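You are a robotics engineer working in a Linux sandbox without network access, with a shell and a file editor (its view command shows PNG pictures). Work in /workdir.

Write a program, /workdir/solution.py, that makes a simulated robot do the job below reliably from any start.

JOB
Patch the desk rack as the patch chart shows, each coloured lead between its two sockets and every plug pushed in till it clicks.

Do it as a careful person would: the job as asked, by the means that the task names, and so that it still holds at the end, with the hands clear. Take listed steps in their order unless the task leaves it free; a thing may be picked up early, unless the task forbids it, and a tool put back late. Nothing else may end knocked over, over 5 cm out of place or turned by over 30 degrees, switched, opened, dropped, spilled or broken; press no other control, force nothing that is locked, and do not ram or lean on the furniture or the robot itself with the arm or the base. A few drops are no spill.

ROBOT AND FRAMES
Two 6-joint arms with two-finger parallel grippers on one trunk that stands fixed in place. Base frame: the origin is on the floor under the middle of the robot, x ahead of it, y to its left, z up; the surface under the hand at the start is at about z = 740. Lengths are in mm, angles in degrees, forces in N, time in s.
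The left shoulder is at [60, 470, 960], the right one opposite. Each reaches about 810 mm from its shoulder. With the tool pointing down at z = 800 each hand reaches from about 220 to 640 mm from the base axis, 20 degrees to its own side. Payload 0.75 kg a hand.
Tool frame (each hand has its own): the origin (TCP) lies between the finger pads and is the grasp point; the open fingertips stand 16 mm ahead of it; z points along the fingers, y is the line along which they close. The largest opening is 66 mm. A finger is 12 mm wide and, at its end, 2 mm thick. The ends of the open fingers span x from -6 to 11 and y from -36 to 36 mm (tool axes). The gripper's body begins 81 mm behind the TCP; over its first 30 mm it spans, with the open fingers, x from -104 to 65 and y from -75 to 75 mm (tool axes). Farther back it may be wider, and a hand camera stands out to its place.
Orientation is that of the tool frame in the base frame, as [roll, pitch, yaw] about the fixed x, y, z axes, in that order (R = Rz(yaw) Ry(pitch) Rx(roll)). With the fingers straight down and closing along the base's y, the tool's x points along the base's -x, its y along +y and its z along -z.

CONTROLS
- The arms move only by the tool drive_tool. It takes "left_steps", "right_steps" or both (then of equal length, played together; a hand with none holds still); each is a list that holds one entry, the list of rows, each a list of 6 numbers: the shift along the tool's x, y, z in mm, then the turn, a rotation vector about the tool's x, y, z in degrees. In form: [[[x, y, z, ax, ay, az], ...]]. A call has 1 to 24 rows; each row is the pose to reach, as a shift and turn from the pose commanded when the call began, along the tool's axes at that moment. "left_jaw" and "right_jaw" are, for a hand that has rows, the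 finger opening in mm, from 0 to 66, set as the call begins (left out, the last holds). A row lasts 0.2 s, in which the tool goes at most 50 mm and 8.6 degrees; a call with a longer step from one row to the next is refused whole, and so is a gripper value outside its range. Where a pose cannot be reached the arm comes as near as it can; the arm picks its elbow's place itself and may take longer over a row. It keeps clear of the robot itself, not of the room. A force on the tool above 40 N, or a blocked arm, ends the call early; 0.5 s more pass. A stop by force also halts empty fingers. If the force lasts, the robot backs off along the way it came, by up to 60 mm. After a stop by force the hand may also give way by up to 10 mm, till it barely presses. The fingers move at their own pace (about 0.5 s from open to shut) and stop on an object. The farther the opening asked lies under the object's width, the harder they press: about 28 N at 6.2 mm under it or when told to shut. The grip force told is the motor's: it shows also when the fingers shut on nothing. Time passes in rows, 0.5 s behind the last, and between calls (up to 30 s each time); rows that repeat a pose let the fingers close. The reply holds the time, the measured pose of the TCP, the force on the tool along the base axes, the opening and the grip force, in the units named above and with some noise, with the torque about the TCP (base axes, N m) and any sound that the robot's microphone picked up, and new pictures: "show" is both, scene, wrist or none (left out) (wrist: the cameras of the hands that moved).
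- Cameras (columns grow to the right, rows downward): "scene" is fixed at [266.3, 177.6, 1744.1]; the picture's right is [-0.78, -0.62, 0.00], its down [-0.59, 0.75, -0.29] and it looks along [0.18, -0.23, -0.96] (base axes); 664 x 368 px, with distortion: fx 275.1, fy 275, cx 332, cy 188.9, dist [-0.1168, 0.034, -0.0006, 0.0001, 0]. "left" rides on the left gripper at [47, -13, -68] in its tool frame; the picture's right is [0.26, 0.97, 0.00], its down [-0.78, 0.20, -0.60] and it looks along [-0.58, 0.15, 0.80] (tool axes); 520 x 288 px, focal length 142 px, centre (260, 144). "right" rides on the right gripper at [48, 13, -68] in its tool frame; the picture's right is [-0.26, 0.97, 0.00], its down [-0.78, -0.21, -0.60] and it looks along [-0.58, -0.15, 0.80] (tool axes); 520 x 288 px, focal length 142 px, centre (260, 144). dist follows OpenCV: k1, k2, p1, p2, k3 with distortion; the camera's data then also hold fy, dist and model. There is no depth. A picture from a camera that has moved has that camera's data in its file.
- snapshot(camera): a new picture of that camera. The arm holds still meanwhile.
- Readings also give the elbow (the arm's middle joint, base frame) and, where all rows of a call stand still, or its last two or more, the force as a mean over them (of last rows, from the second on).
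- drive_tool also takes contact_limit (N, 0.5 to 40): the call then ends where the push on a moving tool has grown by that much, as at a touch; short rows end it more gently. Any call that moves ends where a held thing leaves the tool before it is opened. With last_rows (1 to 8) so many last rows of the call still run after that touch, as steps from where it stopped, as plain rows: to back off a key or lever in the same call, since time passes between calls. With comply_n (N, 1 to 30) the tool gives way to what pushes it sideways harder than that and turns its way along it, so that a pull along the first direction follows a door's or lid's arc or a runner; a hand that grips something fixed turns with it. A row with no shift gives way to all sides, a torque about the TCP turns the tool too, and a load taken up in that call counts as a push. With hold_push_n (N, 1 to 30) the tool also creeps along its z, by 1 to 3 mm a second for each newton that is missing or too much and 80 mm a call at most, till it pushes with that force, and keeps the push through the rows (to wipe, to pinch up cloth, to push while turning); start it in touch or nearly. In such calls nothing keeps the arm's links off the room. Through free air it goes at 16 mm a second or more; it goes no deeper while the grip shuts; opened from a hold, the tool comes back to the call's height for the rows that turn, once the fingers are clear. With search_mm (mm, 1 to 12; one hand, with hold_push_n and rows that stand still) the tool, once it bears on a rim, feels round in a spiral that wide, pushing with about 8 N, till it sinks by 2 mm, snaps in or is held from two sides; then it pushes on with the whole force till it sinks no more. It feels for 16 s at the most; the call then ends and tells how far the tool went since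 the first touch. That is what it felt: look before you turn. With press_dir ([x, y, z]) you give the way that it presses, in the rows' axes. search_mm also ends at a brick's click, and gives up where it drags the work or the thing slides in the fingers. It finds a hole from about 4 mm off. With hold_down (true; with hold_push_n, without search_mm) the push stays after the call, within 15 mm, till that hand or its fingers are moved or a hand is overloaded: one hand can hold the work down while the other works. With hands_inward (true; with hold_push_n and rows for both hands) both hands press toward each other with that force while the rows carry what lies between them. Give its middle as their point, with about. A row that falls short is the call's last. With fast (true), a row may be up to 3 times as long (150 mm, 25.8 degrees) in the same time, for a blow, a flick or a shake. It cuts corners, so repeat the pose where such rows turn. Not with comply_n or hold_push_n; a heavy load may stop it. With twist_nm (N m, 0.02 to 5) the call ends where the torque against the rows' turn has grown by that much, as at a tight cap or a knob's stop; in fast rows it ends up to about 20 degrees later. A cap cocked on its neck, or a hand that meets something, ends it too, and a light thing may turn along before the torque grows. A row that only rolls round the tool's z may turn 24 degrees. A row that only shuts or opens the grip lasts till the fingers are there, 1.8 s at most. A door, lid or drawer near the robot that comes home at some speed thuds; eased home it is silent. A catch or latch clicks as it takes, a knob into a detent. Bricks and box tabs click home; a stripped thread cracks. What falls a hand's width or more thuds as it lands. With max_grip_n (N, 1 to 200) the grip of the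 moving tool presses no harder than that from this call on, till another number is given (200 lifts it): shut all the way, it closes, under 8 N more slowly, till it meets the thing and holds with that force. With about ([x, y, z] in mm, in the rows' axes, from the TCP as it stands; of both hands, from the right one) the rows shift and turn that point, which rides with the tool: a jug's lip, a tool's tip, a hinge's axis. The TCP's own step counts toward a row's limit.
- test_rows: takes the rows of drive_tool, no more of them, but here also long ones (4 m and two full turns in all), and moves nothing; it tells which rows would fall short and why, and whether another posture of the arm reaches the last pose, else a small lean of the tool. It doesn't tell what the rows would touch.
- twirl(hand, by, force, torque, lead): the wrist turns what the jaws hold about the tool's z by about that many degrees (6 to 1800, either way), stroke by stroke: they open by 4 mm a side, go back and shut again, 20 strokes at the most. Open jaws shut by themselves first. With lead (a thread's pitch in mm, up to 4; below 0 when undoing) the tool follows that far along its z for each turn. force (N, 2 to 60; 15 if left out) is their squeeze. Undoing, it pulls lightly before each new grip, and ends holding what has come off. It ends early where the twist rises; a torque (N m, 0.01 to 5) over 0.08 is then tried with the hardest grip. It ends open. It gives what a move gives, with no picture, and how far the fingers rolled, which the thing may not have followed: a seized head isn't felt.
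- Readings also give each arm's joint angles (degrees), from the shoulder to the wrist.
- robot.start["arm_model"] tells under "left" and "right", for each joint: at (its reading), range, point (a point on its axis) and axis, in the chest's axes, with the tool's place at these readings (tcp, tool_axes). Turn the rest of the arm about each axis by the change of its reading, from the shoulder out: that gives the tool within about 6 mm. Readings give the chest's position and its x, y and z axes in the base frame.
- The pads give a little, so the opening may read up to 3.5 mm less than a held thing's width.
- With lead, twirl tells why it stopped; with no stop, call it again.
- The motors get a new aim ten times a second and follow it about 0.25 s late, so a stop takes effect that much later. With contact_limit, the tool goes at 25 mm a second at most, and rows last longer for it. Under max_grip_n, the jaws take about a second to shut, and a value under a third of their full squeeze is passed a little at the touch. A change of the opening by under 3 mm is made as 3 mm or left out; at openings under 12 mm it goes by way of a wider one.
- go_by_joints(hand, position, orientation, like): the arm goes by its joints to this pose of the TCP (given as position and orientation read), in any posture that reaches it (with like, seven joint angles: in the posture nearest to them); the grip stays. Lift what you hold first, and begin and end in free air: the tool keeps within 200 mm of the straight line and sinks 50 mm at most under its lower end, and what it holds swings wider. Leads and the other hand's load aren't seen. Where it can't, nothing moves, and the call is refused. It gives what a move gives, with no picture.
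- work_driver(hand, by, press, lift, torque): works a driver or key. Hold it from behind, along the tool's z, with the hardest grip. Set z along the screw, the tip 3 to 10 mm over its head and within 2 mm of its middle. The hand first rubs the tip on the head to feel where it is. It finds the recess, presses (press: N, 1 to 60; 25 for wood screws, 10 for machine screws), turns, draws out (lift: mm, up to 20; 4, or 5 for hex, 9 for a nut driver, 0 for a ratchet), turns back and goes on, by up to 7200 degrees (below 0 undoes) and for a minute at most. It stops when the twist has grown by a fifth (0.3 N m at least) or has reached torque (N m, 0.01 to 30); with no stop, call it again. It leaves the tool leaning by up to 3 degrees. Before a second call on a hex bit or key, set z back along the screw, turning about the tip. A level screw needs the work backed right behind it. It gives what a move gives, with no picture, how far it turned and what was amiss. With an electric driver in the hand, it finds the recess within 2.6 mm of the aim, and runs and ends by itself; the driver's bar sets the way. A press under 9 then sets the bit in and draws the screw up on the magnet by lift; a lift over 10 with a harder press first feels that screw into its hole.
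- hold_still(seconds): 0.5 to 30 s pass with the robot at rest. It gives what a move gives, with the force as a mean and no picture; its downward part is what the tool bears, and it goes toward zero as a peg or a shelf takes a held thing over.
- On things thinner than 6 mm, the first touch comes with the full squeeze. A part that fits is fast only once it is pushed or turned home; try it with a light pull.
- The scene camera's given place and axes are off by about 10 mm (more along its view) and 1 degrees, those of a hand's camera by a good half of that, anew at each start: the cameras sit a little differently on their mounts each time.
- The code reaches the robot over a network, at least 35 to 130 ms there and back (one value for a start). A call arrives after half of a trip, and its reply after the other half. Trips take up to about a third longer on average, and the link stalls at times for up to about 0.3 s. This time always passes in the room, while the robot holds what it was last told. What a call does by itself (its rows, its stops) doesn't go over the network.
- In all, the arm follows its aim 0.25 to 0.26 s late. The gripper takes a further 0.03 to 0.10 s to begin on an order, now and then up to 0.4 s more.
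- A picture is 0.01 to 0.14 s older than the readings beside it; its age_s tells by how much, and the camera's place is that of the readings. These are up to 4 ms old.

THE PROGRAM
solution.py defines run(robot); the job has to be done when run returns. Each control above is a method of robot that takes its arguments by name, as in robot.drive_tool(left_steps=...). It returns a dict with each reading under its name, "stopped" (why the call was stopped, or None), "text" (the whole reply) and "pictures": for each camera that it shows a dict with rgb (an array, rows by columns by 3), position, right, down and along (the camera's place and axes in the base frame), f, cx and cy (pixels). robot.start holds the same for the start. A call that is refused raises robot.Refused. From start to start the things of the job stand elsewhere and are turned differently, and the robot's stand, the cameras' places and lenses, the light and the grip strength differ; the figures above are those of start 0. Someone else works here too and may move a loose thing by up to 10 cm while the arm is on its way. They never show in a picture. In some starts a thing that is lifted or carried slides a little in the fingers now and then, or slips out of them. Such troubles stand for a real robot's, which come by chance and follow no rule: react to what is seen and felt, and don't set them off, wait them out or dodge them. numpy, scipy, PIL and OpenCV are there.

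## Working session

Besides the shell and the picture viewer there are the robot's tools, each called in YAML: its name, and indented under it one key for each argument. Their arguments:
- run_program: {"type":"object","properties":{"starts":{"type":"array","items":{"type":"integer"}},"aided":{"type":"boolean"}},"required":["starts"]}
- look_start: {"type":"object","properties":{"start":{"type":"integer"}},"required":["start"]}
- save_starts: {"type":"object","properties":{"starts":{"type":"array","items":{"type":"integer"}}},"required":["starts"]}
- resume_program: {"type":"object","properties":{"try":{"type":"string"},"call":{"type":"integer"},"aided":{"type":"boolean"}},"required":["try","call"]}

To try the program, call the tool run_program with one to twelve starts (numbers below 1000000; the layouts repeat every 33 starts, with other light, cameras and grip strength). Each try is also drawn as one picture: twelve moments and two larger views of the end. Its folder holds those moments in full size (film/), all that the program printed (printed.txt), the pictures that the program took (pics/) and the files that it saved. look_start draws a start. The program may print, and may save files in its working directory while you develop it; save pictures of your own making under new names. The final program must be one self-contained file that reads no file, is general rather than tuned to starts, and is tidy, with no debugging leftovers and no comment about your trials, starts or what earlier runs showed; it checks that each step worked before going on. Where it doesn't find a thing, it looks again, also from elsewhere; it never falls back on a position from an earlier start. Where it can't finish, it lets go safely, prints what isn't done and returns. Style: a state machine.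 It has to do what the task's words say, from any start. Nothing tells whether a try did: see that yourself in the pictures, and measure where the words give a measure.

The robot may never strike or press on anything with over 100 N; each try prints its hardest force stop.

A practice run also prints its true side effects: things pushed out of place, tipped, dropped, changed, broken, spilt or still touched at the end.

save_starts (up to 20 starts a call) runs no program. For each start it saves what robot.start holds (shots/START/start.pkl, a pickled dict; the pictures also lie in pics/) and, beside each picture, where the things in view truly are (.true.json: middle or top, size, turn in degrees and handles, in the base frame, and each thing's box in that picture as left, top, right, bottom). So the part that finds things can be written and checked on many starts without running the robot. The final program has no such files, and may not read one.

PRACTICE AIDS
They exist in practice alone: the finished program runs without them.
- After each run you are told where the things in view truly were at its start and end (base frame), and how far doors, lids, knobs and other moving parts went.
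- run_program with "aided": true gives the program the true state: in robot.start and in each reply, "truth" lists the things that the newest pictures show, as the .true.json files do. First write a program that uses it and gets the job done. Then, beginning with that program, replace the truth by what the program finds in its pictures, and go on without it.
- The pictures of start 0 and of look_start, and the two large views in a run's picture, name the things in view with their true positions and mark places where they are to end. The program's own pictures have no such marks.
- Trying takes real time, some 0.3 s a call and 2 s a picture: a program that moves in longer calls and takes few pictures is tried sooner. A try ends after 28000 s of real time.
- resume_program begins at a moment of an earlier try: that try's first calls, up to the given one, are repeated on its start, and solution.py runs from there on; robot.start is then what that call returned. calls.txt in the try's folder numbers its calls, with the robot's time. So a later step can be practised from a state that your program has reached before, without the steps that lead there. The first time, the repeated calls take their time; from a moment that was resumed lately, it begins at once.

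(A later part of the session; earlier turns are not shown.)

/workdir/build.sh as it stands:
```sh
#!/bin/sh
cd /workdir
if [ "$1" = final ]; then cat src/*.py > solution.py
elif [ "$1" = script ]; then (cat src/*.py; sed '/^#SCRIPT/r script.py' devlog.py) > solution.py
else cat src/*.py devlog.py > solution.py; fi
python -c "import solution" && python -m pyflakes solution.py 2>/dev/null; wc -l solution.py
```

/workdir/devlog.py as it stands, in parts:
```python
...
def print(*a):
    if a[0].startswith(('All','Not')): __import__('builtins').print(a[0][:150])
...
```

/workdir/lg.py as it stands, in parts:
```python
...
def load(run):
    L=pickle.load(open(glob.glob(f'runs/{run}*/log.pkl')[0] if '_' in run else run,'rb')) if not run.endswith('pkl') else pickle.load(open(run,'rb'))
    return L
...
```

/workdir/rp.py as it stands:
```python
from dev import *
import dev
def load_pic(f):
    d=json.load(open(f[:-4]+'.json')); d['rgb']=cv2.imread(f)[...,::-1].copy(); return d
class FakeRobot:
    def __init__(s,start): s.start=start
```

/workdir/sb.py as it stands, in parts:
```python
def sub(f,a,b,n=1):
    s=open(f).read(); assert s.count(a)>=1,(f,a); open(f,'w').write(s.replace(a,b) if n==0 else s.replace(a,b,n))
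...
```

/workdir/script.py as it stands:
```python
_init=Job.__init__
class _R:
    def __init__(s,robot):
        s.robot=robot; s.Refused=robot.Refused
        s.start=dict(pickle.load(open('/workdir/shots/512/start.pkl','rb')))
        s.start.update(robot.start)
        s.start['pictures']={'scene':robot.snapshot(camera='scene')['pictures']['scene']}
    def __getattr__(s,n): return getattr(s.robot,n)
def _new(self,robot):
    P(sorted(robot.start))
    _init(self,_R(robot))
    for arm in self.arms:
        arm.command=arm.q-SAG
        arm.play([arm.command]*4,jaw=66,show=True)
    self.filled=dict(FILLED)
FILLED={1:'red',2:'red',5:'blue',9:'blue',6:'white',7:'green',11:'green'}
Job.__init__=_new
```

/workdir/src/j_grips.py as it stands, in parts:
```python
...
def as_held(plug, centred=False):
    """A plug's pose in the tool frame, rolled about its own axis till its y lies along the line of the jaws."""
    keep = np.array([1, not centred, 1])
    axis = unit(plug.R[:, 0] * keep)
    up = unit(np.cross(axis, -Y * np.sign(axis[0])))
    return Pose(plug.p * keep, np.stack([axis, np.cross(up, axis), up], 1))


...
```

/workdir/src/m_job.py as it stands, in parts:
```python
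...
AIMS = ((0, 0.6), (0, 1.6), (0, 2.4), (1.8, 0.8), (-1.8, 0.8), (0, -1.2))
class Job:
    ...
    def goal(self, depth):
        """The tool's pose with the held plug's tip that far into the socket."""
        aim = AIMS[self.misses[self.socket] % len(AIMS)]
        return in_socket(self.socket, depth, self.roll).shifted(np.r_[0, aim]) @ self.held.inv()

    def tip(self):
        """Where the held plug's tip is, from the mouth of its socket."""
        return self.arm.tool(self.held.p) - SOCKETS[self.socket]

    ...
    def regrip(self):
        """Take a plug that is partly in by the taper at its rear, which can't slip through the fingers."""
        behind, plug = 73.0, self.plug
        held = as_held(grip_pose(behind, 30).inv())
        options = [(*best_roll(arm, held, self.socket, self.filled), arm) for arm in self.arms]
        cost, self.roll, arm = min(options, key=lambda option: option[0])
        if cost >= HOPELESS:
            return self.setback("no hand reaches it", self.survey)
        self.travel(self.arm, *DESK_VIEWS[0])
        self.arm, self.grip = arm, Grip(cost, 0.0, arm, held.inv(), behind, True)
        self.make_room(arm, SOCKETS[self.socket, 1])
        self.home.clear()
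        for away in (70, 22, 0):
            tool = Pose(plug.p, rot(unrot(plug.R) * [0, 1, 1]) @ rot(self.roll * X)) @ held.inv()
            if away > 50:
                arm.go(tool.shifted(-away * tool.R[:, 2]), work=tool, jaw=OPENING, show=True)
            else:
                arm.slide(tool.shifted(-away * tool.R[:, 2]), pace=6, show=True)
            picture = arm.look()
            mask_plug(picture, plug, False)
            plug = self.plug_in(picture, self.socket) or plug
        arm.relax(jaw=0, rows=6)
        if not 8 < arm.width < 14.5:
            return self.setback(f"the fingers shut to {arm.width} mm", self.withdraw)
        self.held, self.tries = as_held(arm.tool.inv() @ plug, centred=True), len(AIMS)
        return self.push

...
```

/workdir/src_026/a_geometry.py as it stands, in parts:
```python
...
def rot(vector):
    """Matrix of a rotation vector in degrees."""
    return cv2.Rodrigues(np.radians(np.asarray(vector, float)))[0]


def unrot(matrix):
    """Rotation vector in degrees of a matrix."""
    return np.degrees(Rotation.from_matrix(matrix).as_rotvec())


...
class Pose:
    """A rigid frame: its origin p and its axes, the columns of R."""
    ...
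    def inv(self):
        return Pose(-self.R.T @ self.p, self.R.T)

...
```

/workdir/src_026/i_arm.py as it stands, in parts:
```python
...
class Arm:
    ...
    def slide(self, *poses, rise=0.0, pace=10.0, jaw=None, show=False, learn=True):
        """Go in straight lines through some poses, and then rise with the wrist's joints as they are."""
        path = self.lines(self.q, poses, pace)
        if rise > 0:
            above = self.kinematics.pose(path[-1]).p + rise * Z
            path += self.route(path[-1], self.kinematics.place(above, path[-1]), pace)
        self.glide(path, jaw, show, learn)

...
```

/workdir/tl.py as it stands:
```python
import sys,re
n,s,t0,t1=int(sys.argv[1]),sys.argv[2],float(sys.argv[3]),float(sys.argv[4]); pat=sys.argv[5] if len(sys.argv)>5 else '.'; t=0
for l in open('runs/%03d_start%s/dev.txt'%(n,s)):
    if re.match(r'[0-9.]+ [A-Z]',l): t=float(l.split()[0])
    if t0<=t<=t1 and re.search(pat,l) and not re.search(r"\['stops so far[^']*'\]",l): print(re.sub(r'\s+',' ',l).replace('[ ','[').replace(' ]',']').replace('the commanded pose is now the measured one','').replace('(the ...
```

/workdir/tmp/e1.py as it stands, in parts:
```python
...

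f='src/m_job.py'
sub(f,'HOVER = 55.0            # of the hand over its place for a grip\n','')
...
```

View /workdir/runs/029_start512/film.png

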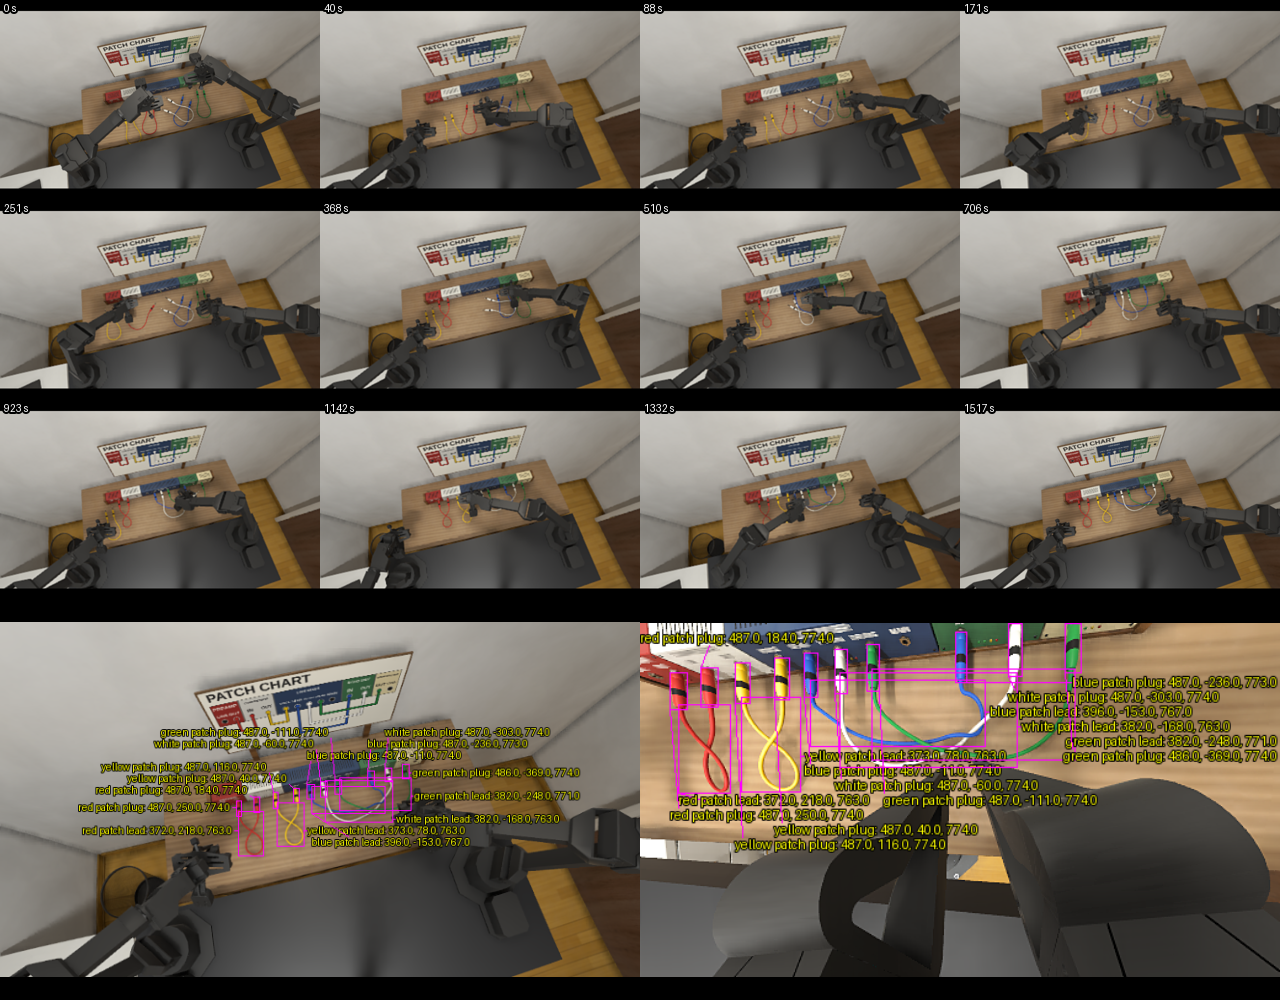

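```bash
cd /workdir && python tl.py 29 512 1120 1260 | cut -c1-170 | head -70
```

```text
1123.7 WITHDRAW 
1125.9 SURVEY 
1125.9 INSPECT 
 see 78 (33, 0.22) red like 1.07 69 tip [20.9 310.07 26.82] ax [0.13 -5.54] inhand [18.29 -15.96 106.42] [-1.4 35.79] w 65.5 
 see 78 (33, 0.22) red like 1.06 69 tip [20.84 310.03 26.23] ax [0.11 -5.96] inhand [17.94 -16.02 106.9] [-1.46 36.21] w 65.5 
1129.0 INSPECT 
 see 79 (38, 0.22) red like 1.36 77 tip [21.75 244.46 34.47] ax [-0.35 0.98] inhand [22.13 -13.66 97.9] [0.52 29.35] w 65.5 
 see 79 (38, 0.22) red like 1.32 76 tip [21.82 244.58 35.33] ax [-0.2 2.08] inhand [22.63 -13.63 97.19] [0.57 28.25] w 65.5 
1131.3 INSPECT 
 see 80 (36, 0.21) yellow like 1.34 75 tip [21.77 175.92 32.8] ax [0.57 1.34] inhand [28. -12.29 98.32] [-0.38 28.33] w 65.5 
 see 80 (36, 0.21) yellow like 1.27 73 tip [21.82 175.96 32.71] ax [0.72 1.88] inhand [28.01 -12.35 98.42] [-0.44 27.76] w 65.5 
1133.6 INSPECT 
 see 81 (32, 0.25) yellow like 1.20 71 tip [21.57 100.71 31.97] ax [-0.54 -1.75] inhand [30.11 11.87 95.61] [1.12 31.4] w 65.9 
 see 81 (32, 0.25) yellow like 1.19 71 tip [21.23 100.72 32.04] ax [-0.3 -3.3] inhand [29.85 11.86 95.39] [1.14 32.96] w 65.9 
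1141.9 INSPECT 
 see 82 (27, 0.19) blue like 1.25 80 tip [9. 50.01 33.04] ax [4.35 0.36] inhand [18.04 -10.24 90.84] [-3.91 28.76] w 65.5 
 see 82 (27, 0.19) blue like 1.42 80 tip [9. 50.1 33.11] ax [4.52 0.69] inhand [18.09 -10.31 90.77] [-4.02 28.4] w 65.5 
 FAIL it isn't home 
1151.2 REGRIP 
 see 83 (23, 0.16) blue like 1.03 73 tip [8.55 50.3 35.01] ax [4.78 2.04] inhand [68.33 -0.17 113.82] [-0.26 28.22] w 24.4 
 see 83 (23, 0.16) blue like 1.21 74 tip [9.05 50.39 34.65] ax [4.95 2.93] inhand [68.59 -0.22 114.39] [-0.43 27.33] w 24.4 
 see 84 (19, 0.21) blue like 1.06 76 tip [8.57 50.35 34.19] ax [4.64 1.2] inhand [67.78 -1.49 69.82] [-0.05 30.92] w 24.4 
 see 84 (19, 0.21) blue like 1.24 75 tip [8.61 50.41 34.21] ax [4.71 1.35] inhand [67.83 -1.54 69.83] [-0.12 30.78] w 24.4 
 see 85 (16, 0.21) blue like 0.98 77 tip [8.51 49.39 34.18] ax [4.6 1.03] inhand [68.33 0.22 47.69] [0.04 30.17] w 24.4 
 see 85 (16, 0.21) blue like 1.36 79 tip [8.53 49.41 34.18] ax [4.63 1.1] inhand [68.35 0.21 47.69] [0.01 30.11] w 24.4 
1167.0 PUSH tip [11.64 -0.29 0.33] F [0.9 -1.7 1.1] roll 0 
 press 5 [12.44 -1.49 -8.02] F [2.7 -15.5 -0.3] 11.8 False 
 press 9 [12.54 -1.55 -8.22] F [-4.8 -10. 0.2] 11.8 False 
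 press 13 [12.74 -1.29 -8.26] F [-13.6 -1.1 -0.1] 11.8 False 
 press 16 [13.13 -1.03 -8.9] F [-12.7 -8.2 -0.2] 11.8 False 
 press 18.5 [13.63 -0.8 -9.05] F [-16.9 -6.1 0.8] 11.8 False 
 press 21 [14.35 -0.18 -8.5] F [-21.3 1.4 0.9] 11.8 False 
 press 23.5 [14.95 -0.51 -8.09] F [-22.5 3.1 2.] 11.8 False 
 press 26 [16.77 -1.11 -6.18] F [-18.5 -8. 2.1] 11.8 False 
 press 28 [17.47 -1.8 -5.22] F [-28.4 4.7 2.6] 12.2 False 
 press 30 [17.77 -1.72 -4.07] F [-26.8 4. 2.2] 11.8 False 
 press 32 [18.28 -1.91 -3.76] F [-25.9 -0.2 0.6] 11.8 False 
1180.4 RELEASE 
 see 86 (17, 0.21) blue like 1.23 76 tip [10.46 48.17 32.78] ax [1.66 -1.74] inhand [71.05 1.33 65.43] [-1.47 31.4] w 24.1 
 see 86 (17, 0.21) blue like 1.28 76 tip [10.41 48.18 32.81] ax [1.67 -1.84] inhand [71.03 1.31 65.38] [-1.48 31.5] w 24.1 
1185.7 WITHDRAW 
1188.3 SURVEY 
1188.3 INSPECT 
 see 87 (28, 0.2) blue like 1.28 75 tip [11.61 50.27 39.44] ax [2.63 3.83] inhand [22.33 -13.37 83.8] [-2.1 25.97] w 65.5 
 see 87 (28, 0.2) blue like 1.33 76 tip [11.58 50.46 40.01] ax [2.91 4.76] inhand [22.6 -13.46 83.27] [-2.21 25.01] w 65.5 
 FAIL it isn't home 
1190.3 REGRIP 
 see 88 (27, 0.18) blue like 0.98 68 tip [11.22 49.77 35.07] ax [2.39 2.03] inhand [62.56 -0.06 122.47] [0.24 31.98] w 23.7 
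 see 88 (27, 0.18) blue like 1.02 68 tip [11.93 49.87 34.75] ax [2.59 3.22] inhand [62.97 -0.14 123.13] [0.05 30.78] w 23.7 
 see 89 (21, 0.22) blue like 0.58 70 tip [9.44 46.26 34.51] ax [1.53 -1.64] inhand [67.5 -0.59 70.23] [0.28 33.65] w 23.7 
 see 89 (21, 0.22) blue like 0.98 67 tip [10.28 46.55 38.31] ax [1.93 3.52] inhand [70.23 -0.82 67.46] [-0.06 28.48] w 23.7 
 see 90 (14, 0.19) blue like 0.70 69 tip [10.77 47.33 37.64] ax [2.06 3.23] inhand [70.06 -0.39 46.14] [-0.62 25.35] w 23.7 
 see 90 (14, 0.19) blue like 1.07 67 tip [10.68 47.72 40.11] ax [2.44 5.22] inhand [71.17 -0.8 43.94] [-1. 23.36] w 23.7 
1207.0 PUSH tip [13.92 -2.79 3.79] F [3.7 -4.3 -0.7] roll 0 
 press 5 [14.52 -2.76 -5.12] F [-3.6 -4.8 3.3] 11.8 False 
 press 9 [14.64 -2.84 -6.21] F [-11.5 2.5 3.6] 11.8 False 
 press 13 [14.64 -2.67 -5.86] F [-19.1 5.2 2.] 11.8 False 
 press 16 [14.64 -2.7 -5.76] F [-18.5 0. 1.7] 11.8 False 
 press 18.5 [14.74 -2.59 -5.66] F [-22.4 1.8 2.2] 11.8 False 
 press 21 [14.84 -2.73 -5.16] F [-21.5 -0.4 1.7] 11.8 False 
 press 23.5 [15.35 -2.73 -4.91] F [-18.8 -6.8 1.8] 11.8 False 
 press 26 [15.55 -2.63 -4.8] F [-23.5 -2.7 0.7] 11.8 False 
 press 28 [17.31 -3.01 -3.45] F [-18.9 -9.2 1.2] 11.8 False 
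 press 30 [18.13 -4.26 -2.13] F [-26.1 2. 0.7] 11.8 False 
 press 32 [18.63 -4.31 -1.92] F [-24.9 -0.8 0.5] 11.8 False 
1220.6 RELEASE 
 see 91 (16, 0.23) blue like 0.77 74 tip [11.08 46.18 34.17] ax [1.3 -0.77] inhand [76.23 6.94 63.81] [-1.76 26.31] w 24.1 
 see 91 (16, 0.23) blue like 1.25 73 tip [11.06 46.17 34.18] ax [1.3 -0.83] inhand [76.22 6.95 63.79] [-1.76 26.37] w 24.1 
1225.8 WITHDRAW 
1228.6 SURVEY 
```

```bash
cd /workdir && python tl.py 29 512 1225 1520 'PUSH|press (5|18.5|32)|True|REGRIP|FAIL' | cut -c1-170; echo; python tl.py 25 93 0 2000 'APPROACH|PUSH|press (5|13) |True' | cut -c1-120 | head -60; grep -c REGRIP runs/02[1-57]*/dev.txt | grep -v ":0"
```

```text
 FAIL it isn't home 
1230.6 REGRIP 
1246.6 PUSH tip [14.72 -2.51 2.55] F [5.7 -8.9 -0.2] roll 0 
 press 5 [15.29 -2.74 -4.01] F [-2. -9.6 4.2] 11.8 False 
 press 18.5 [15.75 -2.9 -5.16] F [-16.2 -8.7 3.5] 11.8 False 
 press 32 [18.88 -3.7 -3.05] F [-23.2 -4.8 0.7] 12.2 False 
 FAIL it isn't home 
1270.2 REGRIP 
1285.8 PUSH tip [13.89 -4.21 0.37] F [4.7 -7.4 0.3] roll 0 
 press 5 [13.82 -4.11 -2.64] F [1.5 -14.1 3.1] 11.8 False 
 press 18.5 [14.31 -3.72 -3.56] F [-14.4 -11.3 2.4] 11.8 False 
 press 32 [15.79 -4.82 -2.31] F [-25.3 -3.3 0.4] 11.8 False 
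 FAIL it isn't home 
1309.5 REGRIP 
1326.2 PUSH tip [14.03 -2.98 1.11] F [3.8 -7.2 -0.5] roll 0 
 press 5 [13.95 -3.85 -4.73] F [-1.3 -11.1 4.4] 11.8 False 
 press 18.5 [14.65 -3. -5.7] F [-16.7 -6.2 3.] 11.8 False 
 press 32 [16.53 -4.1 -4.25] F [-23.6 -6.2 0.8] 11.8 False 
 FAIL it isn't home 
1350.0 REGRIP 
1365.6 PUSH tip [13.77 -0.34 5.18] F [3.2 -4.3 0.2] roll 0 
 press 5 [15.12 -1.11 -7.82] F [-0.8 -8.6 2.3] 11.8 False 
 press 18.5 [17.74 -0.62 -5.12] F [-25.5 7.5 0.7] 12.2 False 
 FAIL it isn't home 
1393.1 REGRIP 
1407.2 PUSH tip [22.68 0.71 -1.18] F [0.1 0.5 0.1] roll 0 
 press 5 [23.82 0.1 -0.27] F [-12.4 -6.6 3.6] 11.8 False 
 press 18.5 [25.84 0.09 -0.65] F [-23.3 -5.9 4.1] 11.8 False 
 FAIL it isn't home 
1431.3 REGRIP 
1445.5 PUSH tip [21.56 0.2 -0.83] F [-0.9 0.5 1.9] roll 0 
 press 5 [22.28 1.09 -0.56] F [-9.3 0.6 5.] 11.8 False 
 press 18.5 [25.3 0.52 -0.9] F [-23.9 -3.8 3.7] 11.8 False 

 look 1 left True (58, 0.31) 
 look 2 left True (84, 0.36) 
 look 3 left True (91, 0.47) 
 look 4 left True (81, 0.39) 
 look 5 right True (64, 0.31) 
 look 6 right True (81, 0.32) 
 look 7 right True (82, 0.45) 
 look 8 right True (64, 0.36) 
105.1 APPROACH right blue->5 cost 0.03 obs 0.00 behind 42 spot -199 at [-95.82 -146.4] yaw -8 
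169.6 APPROACH left yellow->3 cost 0.30 obs 0.00 behind 42 spot 415 at [-89.66 345.39] yaw 18 
232.8 APPROACH left yellow->3 cost 1.05 obs 0.00 behind 42 spot 365 at [-60.36 276.52] yaw -16 
295.6 APPROACH left red->1 cost 0.01 obs 0.00 behind 42 spot None at [-76.13 145.15] yaw 16 
351.4 PUSH tip [6.76 0.07 -0.58] F [2.6 -2.3 -0.5] roll 10 
 press 5 [7.82 0.3 -0.53] F [-5.9 0.7 0.3] 12.5 False 
 press 13 [13.44 0.72 0.13] F [-9.7 1.3 -1.1] 12.5 False 
 press 21 [23.79 0.68 0.49] F [-16.5 0.6 -0.6] 12.5 True 
370.4 APPROACH left red->2 cost 1.38 obs 0.00 behind 42 spot None at [-84.4 91.43] yaw -54 
429.3 PUSH tip [5.67 0.17 -1.13] F [-1.9 1.9 -0.1] roll 0 
 press 5 [7.38 0.31 -0.96] F [-8.7 4.6 0.8] 12.2 False 
 press 13 [14.77 0.74 1.31] F [-9.9 1.6 0.8] 12.2 False 
 press 21 [25.12 0.92 1.53] F [-17.6 1.1 0.4] 12.2 True 
448.5 APPROACH left yellow->3 cost 0.79 obs 0.00 behind 42 spot None at [-26.96 365.76] yaw 1 
509.7 PUSH tip [7.26 0.24 0.83] F [1.2 -2. -1.8] roll 0 
 press 5 [8.42 0.38 0.71] F [-12.7 5.2 0.1] 12.0 False 
 press 13 [16.05 1.02 1.01] F [-17.7 4.2 1.7] 12.0 False 
 press 18.5 [24.94 1.07 0.79] F [-25.6 3.9 1.5] 12.0 True 
528.4 APPROACH left yellow->4 cost 0.03 obs 0.00 behind 42 spot None at [-74.58 385.33] yaw 48 
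570.4 PUSH tip [7.49 0.16 -0.46] F [-2.5 0.7 -0.7] roll 0 
 press 5 [8.61 0.57 -0.2] F [-11.5 7.3 0.1] 12.3 False 
 press 13 [16.23 1.15 0.96] F [-21. 7.3 3.1] 12.2 False 
 press 18.5 [25.25 1.88 0.33] F [-27.1 6.2 3.3] 12.0 True 
589.1 APPROACH right white->6 cost 0.01 obs 0.00 behind 42 spot -122 at [-70.18 -5.85] yaw 25 
631.0 APPROACH right white->6 cost 0.00 obs 0.00 behind 42 spot None at [-84.84 48.51] yaw 27 
666.2 PUSH tip [6.56 0.07 0.18] F [-2.8 -1.6 -1.6] roll 10 
 press 5 [6.89 -0.03 -0.02] F [-9.6 -5.3 0.1] 12.5 False 
 press 13 [14.72 -0.65 2.22] F [-20.8 -10.4 1.6] 12.6 False 
 press 21 [25.39 -0.27 1.54] F [-24.6 -4.5 -1.7] 12.5 True 
686.8 APPROACH right blue->9 cost 0.03 obs 0.00 behind 42 spot None at [-42.27 -201.07] yaw -8 
723.9 PUSH tip [6.55 0.33 -2.63] F [0.6 2.4 -1.4] roll 0 
 press 5 [8.1 -0.05 -2.59] F [-9.7 -3.8 2.8] 12.5 False 
 press 13 [13.7 -0.29 0.58] F [-9.6 -1.5 -0.4] 12.5 False 
 press 21 [25.8 0.11 1.11] F [-22.8 -2. 3.1] 12.2 True 
743.0 APPROACH right blue->5 cost 0.38 obs 0.11 behind 49 spot None at [-58.82 -46.85] yaw 34 
781.8 PUSH tip [6.55 0.12 -0.01] F [-4.6 -6.4 0.] roll 26 
 press 5 [8.4 -0.12 0.52] F [-12.4 -8.8 2.9] 12.5 False 
 press 13 [17.64 -0.76 1.55] F [-23.5 -12.8 5.1] 12.2 False 
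 press 18.5 [25.36 -1. 1.85] F [-25.2 -8.6 1.6] 12.2 True 
801.1 APPROACH right green->7 cost 0.06 obs 0.00 behind 42 spot -255 at [-33.52 -297.79] yaw -16 
837.4 APPROACH right green->11 cost 0.26 obs 0.00 behind 42 spot None at [-47.71 -345.25] yaw -12 
868.7 PUSH tip [6.39 -0.03 -0.67] F [1.4 -0.3 -0.7] roll 0 
 press 5 [6.79 -0.02 -0.66] F [-8.1 -0.9 1.2] 12.3 False 
 press 13 [11.68 -0.32 1.74] F [-9.6 0. -0.4] 12.2 False 
 press 23.5 [25.25 0.06 1.37] F [-19.6 0. -0.6] 12.2 True 
889.3 APPROACH right green->7 cost 0.25 obs 0.00 behind 42 spot None at [-20.12 -237.06] yaw 10 
939.5 PUSH tip [7.37 0.52 1.51] F [-11.8 -13.4 -0.2] roll 0 
 press 5 [11.04 0.4 1.61] F [-10.2 -6.4 2.] 12.5 False 
 press 13 [16.53 0.56 1.63] F [-25.5 -12. 2.3] 12.5 False 
 press 18.5 [24.98 0.4 1.99] F [-28.4 -8.7 0.] 12.5 True 
959.1 APPROACH right white->10 cost 0.01 obs 0.00 behind 42 spot None at [-30.25 -152.04] yaw -29 
988.5 PUSH tip [7.53 0.17 -0.3] F [-1.4 1.9 -2.7] roll 0 
runs/021_start44/dev.txt:1
runs/023_start56/dev.txt:1
runs/024_start83/dev.txt:1
runs/025_start79/dev.txt:1
```

```bash
cd /workdir && cat > rg.py <<'E'
import pickle,sys,numpy as np
np.set_printoptions(suppress=True,precision=2,linewidth=200)
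L=pickle.load(open('runs/%s/log.pkl'%sys.argv[1],'rb')); t0,t1=map(float,sys.argv[2:4])
for e in L:
    t=e['rep']['time']
    if t0<=t<=t1:
        if e['kind']=='glide': print(t,'glide tgt',e['target'],'bias',e['bias'],'band',e['band'])
        if e['kind']=='take': print(t,e['state'],e['q'],e['tool'][0],e['rep'][e['h']+'_ft_force'],e['rep'][e['h']+'_gripper_width'])
        if e['kind']=='look': print('   look',e['n'],e['tool'][0],[(x['centre'],x['yaw'],x['tilt'],x['foot_top_z']) for x in e['rep']['truth'] if x['name']=='blue patch plug'])
E
python rg.py 029_start512 1150 1187; python lg.py 29 512 "82,85,86,90" 2 1.3
```

```text
1151.2 inspect [  55.85   46.24   65.1   -25.46   47.6  -106.79] [-51.8   51.51 103.35] [-6.7, 9.0, -0.6] 65.5
1151.2 glide tgt [  55.75   46.35   64.64  -25.33   47.47 -107.23] bias [ 0.19 -0.89 -0.37 -0.52 -0.1   0.58] band [0.07 0.96 0.66 0.18 0.09 0.14]
   look 82 [-51.81  51.43 103.63] [([475.0, -13.0, 772.0], -85.0, 93, [762.0, 782.0]), ([484.0, -236.0, 773.0], -89.0, 92, [762.0, 784.0])]
1155.4 regrip [  45.76  -21.88  145.84  -35.17   31.95 -119.14] [-204.25  363.08  189.77] [-1.5, -1.3, -0.9] 14.4
1155.4 glide tgt [  46.16  -20.78  145.77  -35.55   31.97 -118.19] bias [ 0.29 -0.67 -0.4  -0.49 -0.13  0.74] band [0.06 0.84 0.64 0.16 0.1  0.14]
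1159.6 regrip [ 63.49  49.36  59.65 -30.2   63.25 -99.56] [-107.45   41.05   98.81] [-4.1, 9.5, 0.2] 24.4
1159.6 glide tgt [ 63.47  49.14  59.67 -30.24  63.35 -99.81] bias [ 0.28 -0.76 -0.39 -0.52 -0.09  0.64] band [0.06 0.79 0.63 0.14 0.13 0.14]
   look 83 [-107.46   41.03   98.89] [([475.0, -13.0, 772.0], -85.0, 93, [762.0, 782.0]), ([484.0, -236.0, 773.0], -89.0, 92, [762.0, 784.0])]
1162.7 regrip [ 62.01  55.2   57.25 -33.34  59.4  -97.56] [-85.62  41.51  57.54] [-0.5, 1.2, 0.6] 24.4
1162.7 glide tgt [ 61.79  55.1   57.16 -33.08  59.53 -97.84] bias [ 0.19 -0.82 -0.4  -0.44 -0.05  0.56] band [0.11 0.75 0.64 0.14 0.11 0.14]
   look 84 [-85.54  41.35  57.28] [([475.0, -13.0, 772.0], -85.0, 93, [762.0, 782.0]), ([484.0, -236.0, 773.0], -89.0, 92, [762.0, 784.0])]
1164.9 regrip [ 60.64  58.16  54.64 -32.34  58.74 -99.09] [-73.99  43.77  39.29] [-0.5, 1.2, 0.7] 24.4
1164.9 glide tgt [ 60.46  58.09  54.53 -32.19  58.63 -99.37] bias [ 0.12 -0.85 -0.43 -0.4  -0.11  0.47] band [0.15 0.74 0.66 0.16 0.14 0.18]
   look 85 [-74.38  42.89  39.56] [([475.0, -13.0, 772.0], -85.0, 93, [762.0, 782.0]), ([484.0, -236.0, 773.0], -89.0, 92, [762.0, 784.0])]
1167.0 regrip [ 60.64  58.16  54.69 -32.36  58.71 -99.07] [-74.39  42.99  39.36] [0.9, -1.7, 1.1] 11.8
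1168.2 push [  59.65   56.28   59.59  -31.69   53.74 -103.33] [-73.75  48.84  32.48] [2.7, -15.5, -0.3] 11.8
1169.4 push [  59.62   56.22   59.75  -31.72   53.59 -103.56] [-73.65  49.13  32.27] [-4.8, -10.0, 0.2] 11.8
1170.6 push [  59.58   56.26   59.61  -31.57   53.73 -103.65] [-73.43  49.25  32.37] [-13.6, -1.1, -0.1] 11.8
1171.9 push [  59.44   56.29   59.49  -31.12   53.71 -103.91] [-73.01  49.38  32.16] [-12.7, -8.2, -0.2] 11.8
1173.1 push [  59.33   56.24   59.56  -30.96   53.57 -104.09] [-72.5   49.68  32.16] [-16.9, -6.1, 0.8] 11.8
1174.3 push [  59.3    56.28   59.42  -31.09   53.76 -103.99] [-71.79  50.08  32.57] [-21.3, 1.4, 0.9] 11.8
1175.5 push [  59.25   56.31   59.27  -31.02   53.79 -104.21] [-71.19  49.89  32.97] [-22.5, 3.1, 2.0] 11.8
1176.8 push [  59.18   56.25   59.26  -31.4    53.53 -104.07] [-69.42  49.46  34.3 ] [-18.5, -8.0, 2.1] 11.8
1178.0 push [  59.15   56.24   59.14  -31.45   53.5  -104.29] [-68.73  49.05  35.11] [-28.4, 4.7, 2.6] 12.2
1179.2 push [  59.16   56.19   59.07  -31.5    53.53 -103.87] [-68.44  48.65  36.13] [-26.8, 4.0, 2.2] 11.8
1180.4 push [  59.13   56.26   58.87  -31.44   53.63 -103.98] [-67.93  48.46  36.43] [-25.9, -0.2, 0.6] 11.8
1181.9 release [  59.13   56.12   58.59  -31.03   53.99 -103.8 ] [-68.21  47.7   38.84] [-7.5, 13.2, 1.5] 12.2
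1183.3 release [  59.13   56.16   57.88  -30.96   54.31 -103.94] [-66.82  45.72  42.18] [-3.6, 7.2, 1.7] 24.1
1185.7 release [  60.37   52.81   61.72  -30.56   55.35 -103.4 ] [-83.72  49.39  54.73] [-1.8, 1.4, -1.7] 24.1
1185.7 glide tgt [  60.49   51.76   61.34  -30.82   55.77 -103.26] bias [ 0.16 -1.07 -0.58 -0.5   0.06  0.52] band [0.18 0.86 0.58 0.14 0.23 0.21]
   look 86 [-83.66  49.16  54.47] [([477.0, -12.0, 773.0], -87.0, 92, [764.0, 782.0]), ([484.0, -236.0, 773.0], -89.0, 92, [762.0, 784.0])]
```

View /workdir/tmp/m.png

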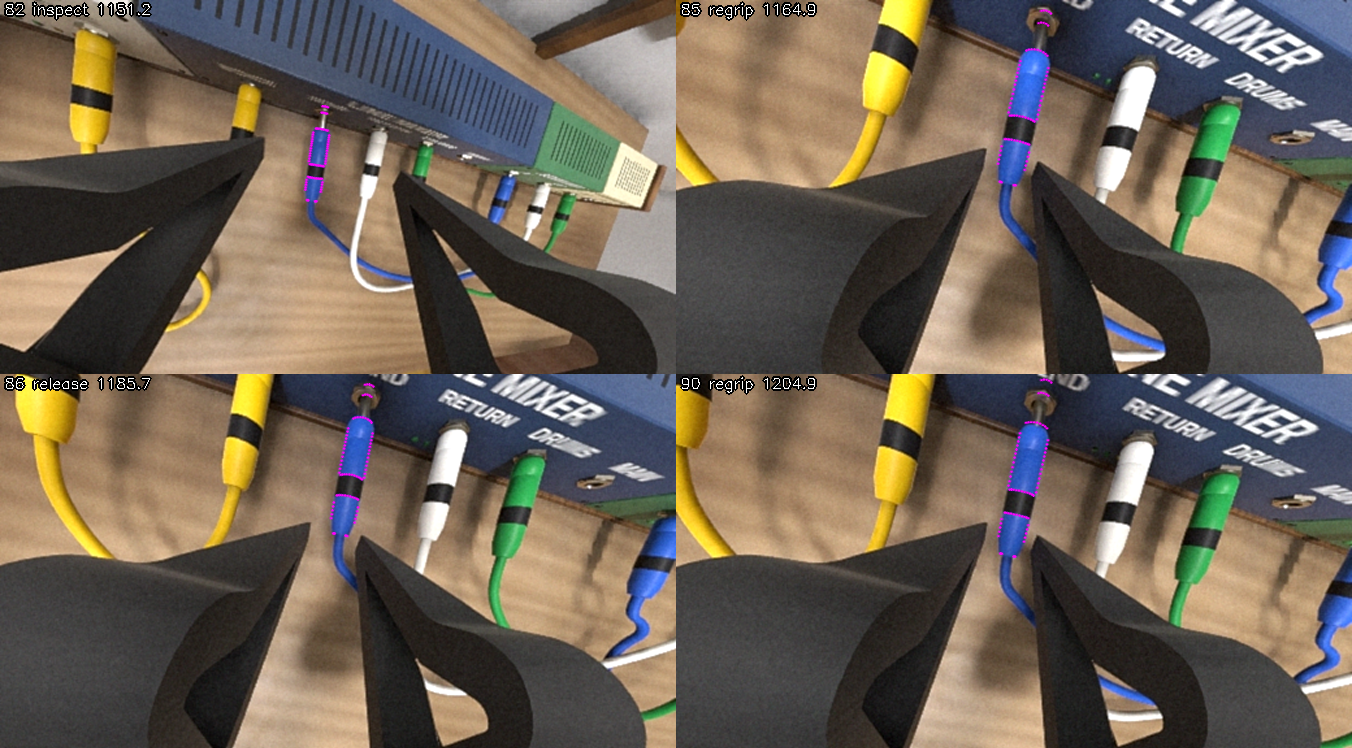

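```bash
cd /workdir && python - <<'E'
from sb import *
f='src/m_job.py'
sub(f,'''        for away in (70, 22, 0):
            tool = Pose(plug.p, rot(unrot(plug.R) * [0, 1, 1]) @ rot(self.roll * X)) @ held.inv()
''','''
        def straightened(plug):
            return Pose(plug(-behind * X) + behind * X, rot(self.roll * X))

        for away in (70, 22, 0):
            tool = straightened(plug) @ held.inv()
''')
sub(f,'''        self.held, self.tries = as_held(arm.tool.inv() @ plug, centred=True), len(AIMS)
''','''        self.held, self.tries = as_held(arm.tool.inv() @ straightened(plug), centred=True), len(AIMS)
        arm.slide(self.goal(self.tip()[0]), pace=2, learn=False)
''')
sub('script.py',"FILLED={1:'red',2:'red',","FILLED={3:'yellow',4:'yellow',10:'white',1:'red',2:'red',")
E
grep -n "unrot" src/*.py; ./build.sh script; awk '$2>1118 && $2<1130' runs/029_start512/calls.txt
```

```text
src/a_geometry.py:34:def unrot(matrix):
src/a_geometry.py:80:        return np.r_[self.p - other.p, unrot(self.R @ other.R.T)]
2566 solution.py
422 1118.2 s drive_tool
423 1119.4 s drive_tool
424 1121.2 s drive_tool
425 1123.7 s drive_tool
426 1125.9 s drive_tool
427 1129.0 s drive_tool
```

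resume_program:
  try: "029_start512"
  call: 426
  aided: true

```text
start 512: the program ran to its end; ended at 1346 s after 82 calls; force stops 1, the hardest at 40 N; side effects: none; picture: runs/030_start512/film.png
truly, at the start (base frame, mm): red patch lead middle [292.0, 71.0, 744.0]; red patch plug middle [418.0, 64.0, 747.0], turned -105.0 degrees; red patch plug middle [405.0, 14.0, 747.0], turned -105.0 degrees; yellow patch lead middle [248.0, 195.0, 744.0]; yellow patch plug middle [369.0, 231.0, 747.0], turned -85.0 degrees; yellow patch plug middle [374.0, 179.0, 747.0], turned -85.0 degrees; blue patch lead middle [292.0, -156.0, 744.0]; blue patch plug middle [420.0, -201.0, 747.0], turned -119.0 degrees; blue patch plug middle [371.0, -246.0, 747.0], turned -123.0 degrees; white patch lead middle [310.0, -178.0, 750.0]; white patch plug middle [356.0, -62.0, 747.0], turned -36.0 degrees; white patch plug middle [428.0, -108.0, 748.0], turned -50.0 degrees; green patch lead middle [311.0, -327.0, 744.0]; green patch plug middle [437.0, -321.0, 747.0], turned -99.0 degrees; green patch plug middle [429.0, -372.0, 747.0], turned -99.0 degrees
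truly, at the end (base frame, mm): red patch lead middle [372.0, 218.0, 763.0]; red patch plug middle [487.0, 184.0, 774.0], turned -91.0 degrees; red patch plug middle [487.0, 250.0, 774.0], turned -90.0 degrees; yellow patch lead middle [373.0, 78.0, 763.0]; yellow patch plug middle [487.0, 40.0, 774.0], turned -91.0 degrees; yellow patch plug middle [487.0, 116.0, 774.0], turned -89.0 degrees; blue patch lead middle [396.0, -153.0, 767.0]; blue patch plug middle [487.0, -11.0, 774.0], turned -89.0 degrees; blue patch plug middle [487.0, -236.0, 773.0], turned -89.0 degrees; white patch lead middle [381.0, -169.0, 763.0]; white patch plug middle [487.0, -303.0, 774.0], turned 88.0 degrees; white patch plug middle [486.0, -61.0, 774.0], turned 91.0 degrees; green patch lead middle [382.0, -248.0, 771.0]; green patch plug middle [487.0, -111.0, 774.0], turned -88.0 degrees; green patch plug middle [486.0, -369.0, 774.0], turned -92.0 degrees
All leads are patched.
```

```bash
cd /workdir && python tl.py 30 512 1150 1520 'PUSH|press|True|REGRIP|FAIL|INTERR' | cut -c1-170
```

```text
 FAIL it isn't home 
1207.9 REGRIP 
1226.1 PUSH tip [11.02 -3.49 -5.14] F [8.5 -14.2 -1.3] roll 0 
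 press 5 [11.21 -2.95 -6.07] F [-1.8 -7.4 -0.2] 11.8 False 
 press 9 [11.81 -1.95 -6.24] F [-9.9 0.4 -0.2] 11.8 False 
 press 13 [12.72 -0.87 -6.82] F [-8.8 -4.8 0.] 11.8 False 
 press 16 [14.05 -0.27 -6.11] F [-17.3 0.4 0.5] 12.2 False 
 press 18.5 [14.15 -0.37 -5.91] F [-20. -1.1 1.4] 11.8 False 
 press 21 [14.14 -1.71 -4.83] F [-25.6 7.2 1.4] 11.8 False 
 press 23.5 [15.06 -1.82 -3.87] F [-24.9 5.4 1.4] 11.8 False 
 press 26 [16.29 -2.42 -2.06] F [-25.1 5. 0.5] 11.8 False 
 press 28 [17.01 -2.53 -1.71] F [-23.8 0.2 0.] 11.8 False 
 press 30 [22.61 -1.73 2.13] F [-22.8 0.9 -0.2] 11.8 False 
 press 32 [25.02 -3.62 3.94] F [-31.1 6.9 -0.7] 11.8 False 
 FAIL it isn't home 
1263.4 REGRIP 
1279.3 PUSH tip [21.39 1.32 0.77] F [-3.5 -1.1 2.3] roll 0 
 press 5 [21.52 1.38 0.54] F [-13.6 -3.7 4.2] 11.8 False 
 press 9 [23.27 0.98 0.6] F [-14.2 -0.4 3.4] 11.8 False 
 press 13 [24.5 0.67 0.25] F [-21.8 -2.8 4.7] 11.8 False 
 press 16 [25.87 0.74 -0.09] F [-24.4 -3.9 5.5] 11.8 False 
 press 18.5 [26.17 0.75 -0.46] F [-25. -2.3 4.4] 11.8 False 
 press 21 [28.38 0.19 1.05] F [-24. 1.3 4.7] 12.2 False 
```

```bash
cd /workdir && grep -E "heard|^[0-9.]+ (REGRIP|RELEASE)" runs/029_start512/dev.txt | cut -c1-170; echo; grep -E "heard|^[0-9.]+ (REGRIP|RELEASE)" runs/030_start512/dev.txt | cut -c1-170; python rg.py 030_start512 1200 1350 | grep look; python rg.py 029_start512 770 1000 | grep look | awk '{$3=$4=$5="";print}' | cut -c1-170
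```

```text
    ! 892.2 ['heard: thud', 'stopped in row 13 (right hand): the held thing left the tool; the commanded pose is now the measured one']
    ! 1012.5 ['heard: snap']
1012.5 RELEASE 
    ! 1060.8 ['heard: snap']
1060.8 RELEASE 
    ! 1118.2 ['heard: snap']
1118.2 RELEASE 
1151.2 REGRIP 
1180.4 RELEASE 
1190.3 REGRIP 
1220.6 RELEASE 
1230.6 REGRIP 
1260.3 RELEASE 
1270.2 REGRIP 
1299.4 RELEASE 
1309.5 REGRIP 
1339.8 RELEASE 
1350.0 REGRIP 
1374.4 RELEASE 
1393.1 REGRIP 
1415.8 RELEASE 
1431.3 REGRIP 
1456.6 RELEASE 

1207.9 REGRIP 
1239.6 RELEASE 
1263.4 REGRIP 
1286.9 RELEASE 
   look 18 [-49.33  49.28 106.98] [([475.0, -13.0, 772.0], -85.0, 93, [762.0, 782.0]), ([484.0, -236.0, 773.0], -89.0, 92, [762.0, 784.0])]
   look 19 [-108.16   46.44   99.06] [([475.0, -13.0, 772.0], -85.0, 93, [762.0, 782.0]), ([484.0, -236.0, 773.0], -89.0, 92, [762.0, 784.0])]
   look 20 [-86.21  40.17  60.41] [([475.0, -13.0, 772.0], -85.0, 93, [762.0, 782.0]), ([484.0, -236.0, 773.0], -89.0, 92, [762.0, 784.0])]
   look 21 [-73.1   39.02  41.69] [([475.0, -13.0, 772.0], -85.0, 93, [762.0, 782.0]), ([484.0, -236.0, 773.0], -89.0, 92, [762.0, 784.0])]
   look 22 [-77.86  51.09  59.91] [([487.0, -11.0, 774.0], -89.0, 91, [766.0, 782.0]), ([484.0, -236.0, 773.0], -89.0, 92, [762.0, 784.0])]
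   look 23 [-51.39  51.54  98.4 ] [([487.0, -11.0, 774.0], -89.0, 91, [766.0, 782.0]), ([484.0, -236.0, 773.0], -89.0, 92, [762.0, 784.0])]
   look 24 [-48.95  -2.49 104.97] [([487.0, -11.0, 774.0], -89.0, 91, [766.0, 782.0]), ([484.0, -236.0, 773.0], -89.0, 92, [762.0, 784.0])]
   look 25 [-52.55 -51.02  92.14] [([487.0, -11.0, 774.0], -89.0, 91, [766.0, 782.0]), ([484.0, -236.0, 773.0], -89.0, 92, [762.0, 784.0])]
   look 26 [ -52.76 -174.86  103.02] [([487.0, -11.0, 774.0], -89.0, 91, [766.0, 782.0]), ([484.0, -236.0, 773.0], -89.0, 92, [762.0, 784.0])]
   look 27 [ -97.37 -173.74  101.67] [([487.0, -11.0, 774.0], -89.0, 91, [766.0, 782.0]), ([484.0, -236.0, 773.0], -89.0, 92, [762.0, 784.0])]
   look 28 [ -74.9  -174.29   63.19] [([487.0, -11.0, 774.0], -89.0, 91, [766.0, 782.0]), ([484.0, -236.0, 773.0], -89.0, 92, [762.0, 784.0])]
   look 29 [ -63.73 -174.76   42.45] [([487.0, -11.0, 774.0], -89.0, 91, [766.0, 782.0]), ([484.0, -236.0, 773.0], -89.0, 92, [762.0, 784.0])]
   look 30 [ -71.16 -176.05   65.42] [([487.0, -11.0, 774.0], -89.0, 91, [766.0, 782.0]), ([487.0, -236.0, 773.0], -89.0, 92, [762.0, 784.0])]
   look 31 [ -48.22 -176.97  107.29] [([487.0, -11.0, 774.0], -89.0, 91, [766.0, 782.0]), ([487.0, -236.0, 773.0], -89.0, 92, [762.0, 784.0])]
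   look 32 [ -50.83 -242.61  104.11] [([487.0, -11.0, 774.0], -89.0, 91, [766.0, 782.0]), ([487.0, -236.0, 773.0], -89.0, 92, [762.0, 784.0])]
   look 33 [ -39.58 -332.08  105.31] [([487.0, -11.0, 774.0], -89.0, 91, [766.0, 782.0]), ([487.0, -236.0, 773.0], -89.0, 92, [762.0, 784.0])]
   look 34 [-50.95 312.79 107.17] [([487.0, -11.0, 774.0], -89.0, 91, [766.0, 782.0]), ([487.0, -236.0, 773.0], -89.0, 92, [762.0, 784.0])]
   look 35 [-49.77 245.18 105.28] [([487.0, -11.0, 774.0], -89.0, 91, [766.0, 782.0]), ([487.0, -236.0, 773.0], -89.0, 92, [762.0, 784.0])]
   look 36 [-50.44 177.45 107.55] [([487.0, -11.0, 774.0], -89.0, 91, [766.0, 782.0]), ([487.0, -236.0, 773.0], -89.0, 92, [762.0, 784.0])]
   look 37 [-50.89 101.76 102.69] [([487.0, -11.0, 774.0], -89.0, 91, [766.0, 782.0]), ([487.0, -236.0, 773.0], -89.0, 92, [762.0, 784.0])]
   look 38 [-51.67  49.74 100.76] [([487.0, -11.0, 774.0], -89.0, 91, [766.0, 782.0]), ([487.0, -236.0, 773.0], -89.0, 92, [762.0, 784.0])]
   look 39 [-50.49  -2.11 104.39] [([487.0, -11.0, 774.0], -89.0, 91, [766.0, 782.0]), ([487.0, -236.0, 773.0], -89.0, 92, [762.0, 784.0])]
   look 40 [-49.03 -50.76  97.18] [([487.0, -11.0, 774.0], -89.0, 91, [766.0, 782.0]), ([487.0, -236.0, 773.0], -89.0, 92, [762.0, 784.0])]
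look 22    [([487.0, -12.0, 774.0], -87.0, 90, [767.0, 781.0]), ([486.0, -236.0, 776.0], -90.0, 86, [766.0, 786.0])]
look 23    49.6 ] [([485.0, -13.0, 775.0], -86.0, 88, [765.0, 785.0]), ([486.0, -238.0, 774.0], -87.0, 89, [766.0, 782.0])]
look 24    46.67] [([485.0, -13.0, 774.0], -85.0, 89, [765.0, 783.0]), ([487.0, -238.0, 775.0], -87.0, 88, [766.0, 785.0])]
look 25    44.54] [([485.0, -13.0, 774.0], -85.0, 90, [765.0, 783.0]), ([487.0, -238.0, 775.0], -87.0, 88, [765.0, 785.0])]
look 26    45.31] [([482.0, -13.0, 774.0], -83.0, 91, [765.0, 783.0]), ([487.0, -237.0, 775.0], -88.0, 88, [765.0, 784.0])]
look 27    45.03] [([482.0, -13.0, 773.0], -83.0, 91, [764.0, 783.0]), ([487.0, -238.0, 775.0], -87.0, 88, [765.0, 785.0])]
look 28    42.77] [([482.0, -13.0, 773.0], -83.0, 91, [764.0, 783.0]), ([487.0, -238.0, 775.0], -87.0, 89, [765.0, 784.0])]
look 29    [([481.0, -10.0, 774.0], -90.0, 91, [765.0, 782.0]), ([487.0, -236.0, 773.0], -91.0, 91, [765.0, 781.0])]
look 30    [([481.0, -10.0, 774.0], -90.0, 91, [765.0, 782.0]), ([487.0, -236.0, 773.0], -91.0, 91, [765.0, 781.0])]
look 31    68.32] [([481.0, -10.0, 774.0], -90.0, 91, [765.0, 782.0]), ([487.0, -236.0, 773.0], -91.0, 91, [765.0, 781.0])]
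look 32    [([481.0, -10.0, 774.0], -90.0, 91, [765.0, 782.0]), ([487.0, -236.0, 773.0], -91.0, 91, [765.0, 781.0])]
look 33    [([481.0, -10.0, 774.0], -90.0, 90, [765.0, 782.0]), ([486.0, -236.0, 774.0], -91.0, 91, [766.0, 781.0])]
look 34    [([481.0, -10.0, 774.0], -90.0, 90, [765.0, 782.0]), ([486.0, -236.0, 774.0], -91.0, 91, [766.0, 781.0])]
look 35    [([481.0, -10.0, 774.0], -90.0, 90, [765.0, 782.0]), ([486.0, -236.0, 774.0], -91.0, 91, [766.0, 781.0])]
look 36    ] [([481.0, -10.0, 774.0], -90.0, 90, [765.0, 782.0]), ([486.0, -236.0, 774.0], -91.0, 91, [766.0, 781.0])]
look 37    [([481.0, -10.0, 774.0], -90.0, 90, [765.0, 782.0]), ([486.0, -236.0, 774.0], -91.0, 91, [766.0, 781.0])]
look 38    [([481.0, -10.0, 774.0], -90.0, 90, [765.0, 782.0]), ([486.0, -236.0, 774.0], -91.0, 91, [766.0, 781.0])]
look 39    [([481.0, -10.0, 774.0], -90.0, 90, [765.0, 782.0]), ([486.0, -236.0, 774.0], -91.0, 91, [766.0, 781.0])]
look 40    [([481.0, -11.0, 774.0], -88.0, 91, [765.0, 782.0]), ([487.0, -236.0, 773.0], -90.0, 92, [764.0, 782.0])]
look 41    [([481.0, -11.0, 774.0], -88.0, 91, [765.0, 782.0]), ([487.0, -236.0, 773.0], -90.0, 92, [764.0, 782.0])]
look 42    104.14] [([481.0, -11.0, 774.0], -88.0, 91, [765.0, 782.0]), ([487.0, -236.0, 773.0], -90.0, 92, [764.0, 782.0])]
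look 43    [([481.0, -11.0, 774.0], -88.0, 91, [765.0, 782.0]), ([487.0, -236.0, 773.0], -90.0, 92, [764.0, 782.0])]
look 44    [([481.0, -11.0, 774.0], -88.0, 91, [765.0, 782.0]), ([487.0, -236.0, 773.0], -90.0, 92, [764.0, 782.0])]
look 45    [([481.0, -11.0, 774.0], -88.0, 91, [765.0, 782.0]), ([487.0, -236.0, 774.0], -90.0, 91, [765.0, 782.0])]
look 46    49.55] [([481.0, -13.0, 773.0], -85.0, 91, [764.0, 782.0]), ([486.0, -238.0, 773.0], -86.0, 92, [762.0, 783.0])]
look 47    43.94] [([476.0, -16.0, 773.0], -80.0, 92, [763.0, 783.0]), ([485.0, -238.0, 773.0], -85.0, 92, [762.0, 784.0])]
look 48    [([475.0, -13.0, 772.0], -85.0, 93, [762.0, 782.0]), ([484.0, -235.0, 773.0], -89.0, 92, [762.0, 784.0])]
look 49    [([475.0, -13.0, 772.0], -85.0, 93, [762.0, 782.0]), ([484.0, -235.0, 773.0], -89.0, 92, [762.0, 784.0])]
look 50    69.78] [([475.0, -13.0, 772.0], -85.0, 93, [762.0, 782.0]), ([484.0, -235.0, 773.0], -89.0, 92, [762.0, 784.0])]
look 51    42.09] [([475.0, -13.0, 772.0], -85.0, 93, [762.0, 782.0]), ([484.0, -235.0, 773.0], -89.0, 92, [762.0, 784.0])]
look 52    24.56] [([475.0, -13.0, 772.0], -85.0, 93, [762.0, 782.0]), ([484.0, -235.0, 773.0], -89.0, 92, [762.0, 784.0])]
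look 53    68.31] [([475.0, -13.0, 772.0], -85.0, 93, [762.0, 782.0]), ([484.0, -235.0, 775.0], -94.0, 88, [764.0, 786.0])]
look 54    44.02] [([475.0, -13.0, 772.0], -84.0, 93, [762.0, 782.0]), ([484.0, -236.0, 773.0], -89.0, 92, [762.0, 784.0])]
look 55    41.9 ] [([475.0, -13.0, 772.0], -84.0, 93, [762.0, 782.0]), ([484.0, -236.0, 773.0], -89.0, 92, [762.0, 784.0])]
look 56    43.01] [([475.0, -13.0, 772.0], -84.0, 93, [762.0, 782.0]), ([484.0, -236.0, 773.0], -89.0, 92, [762.0, 784.0])]
```

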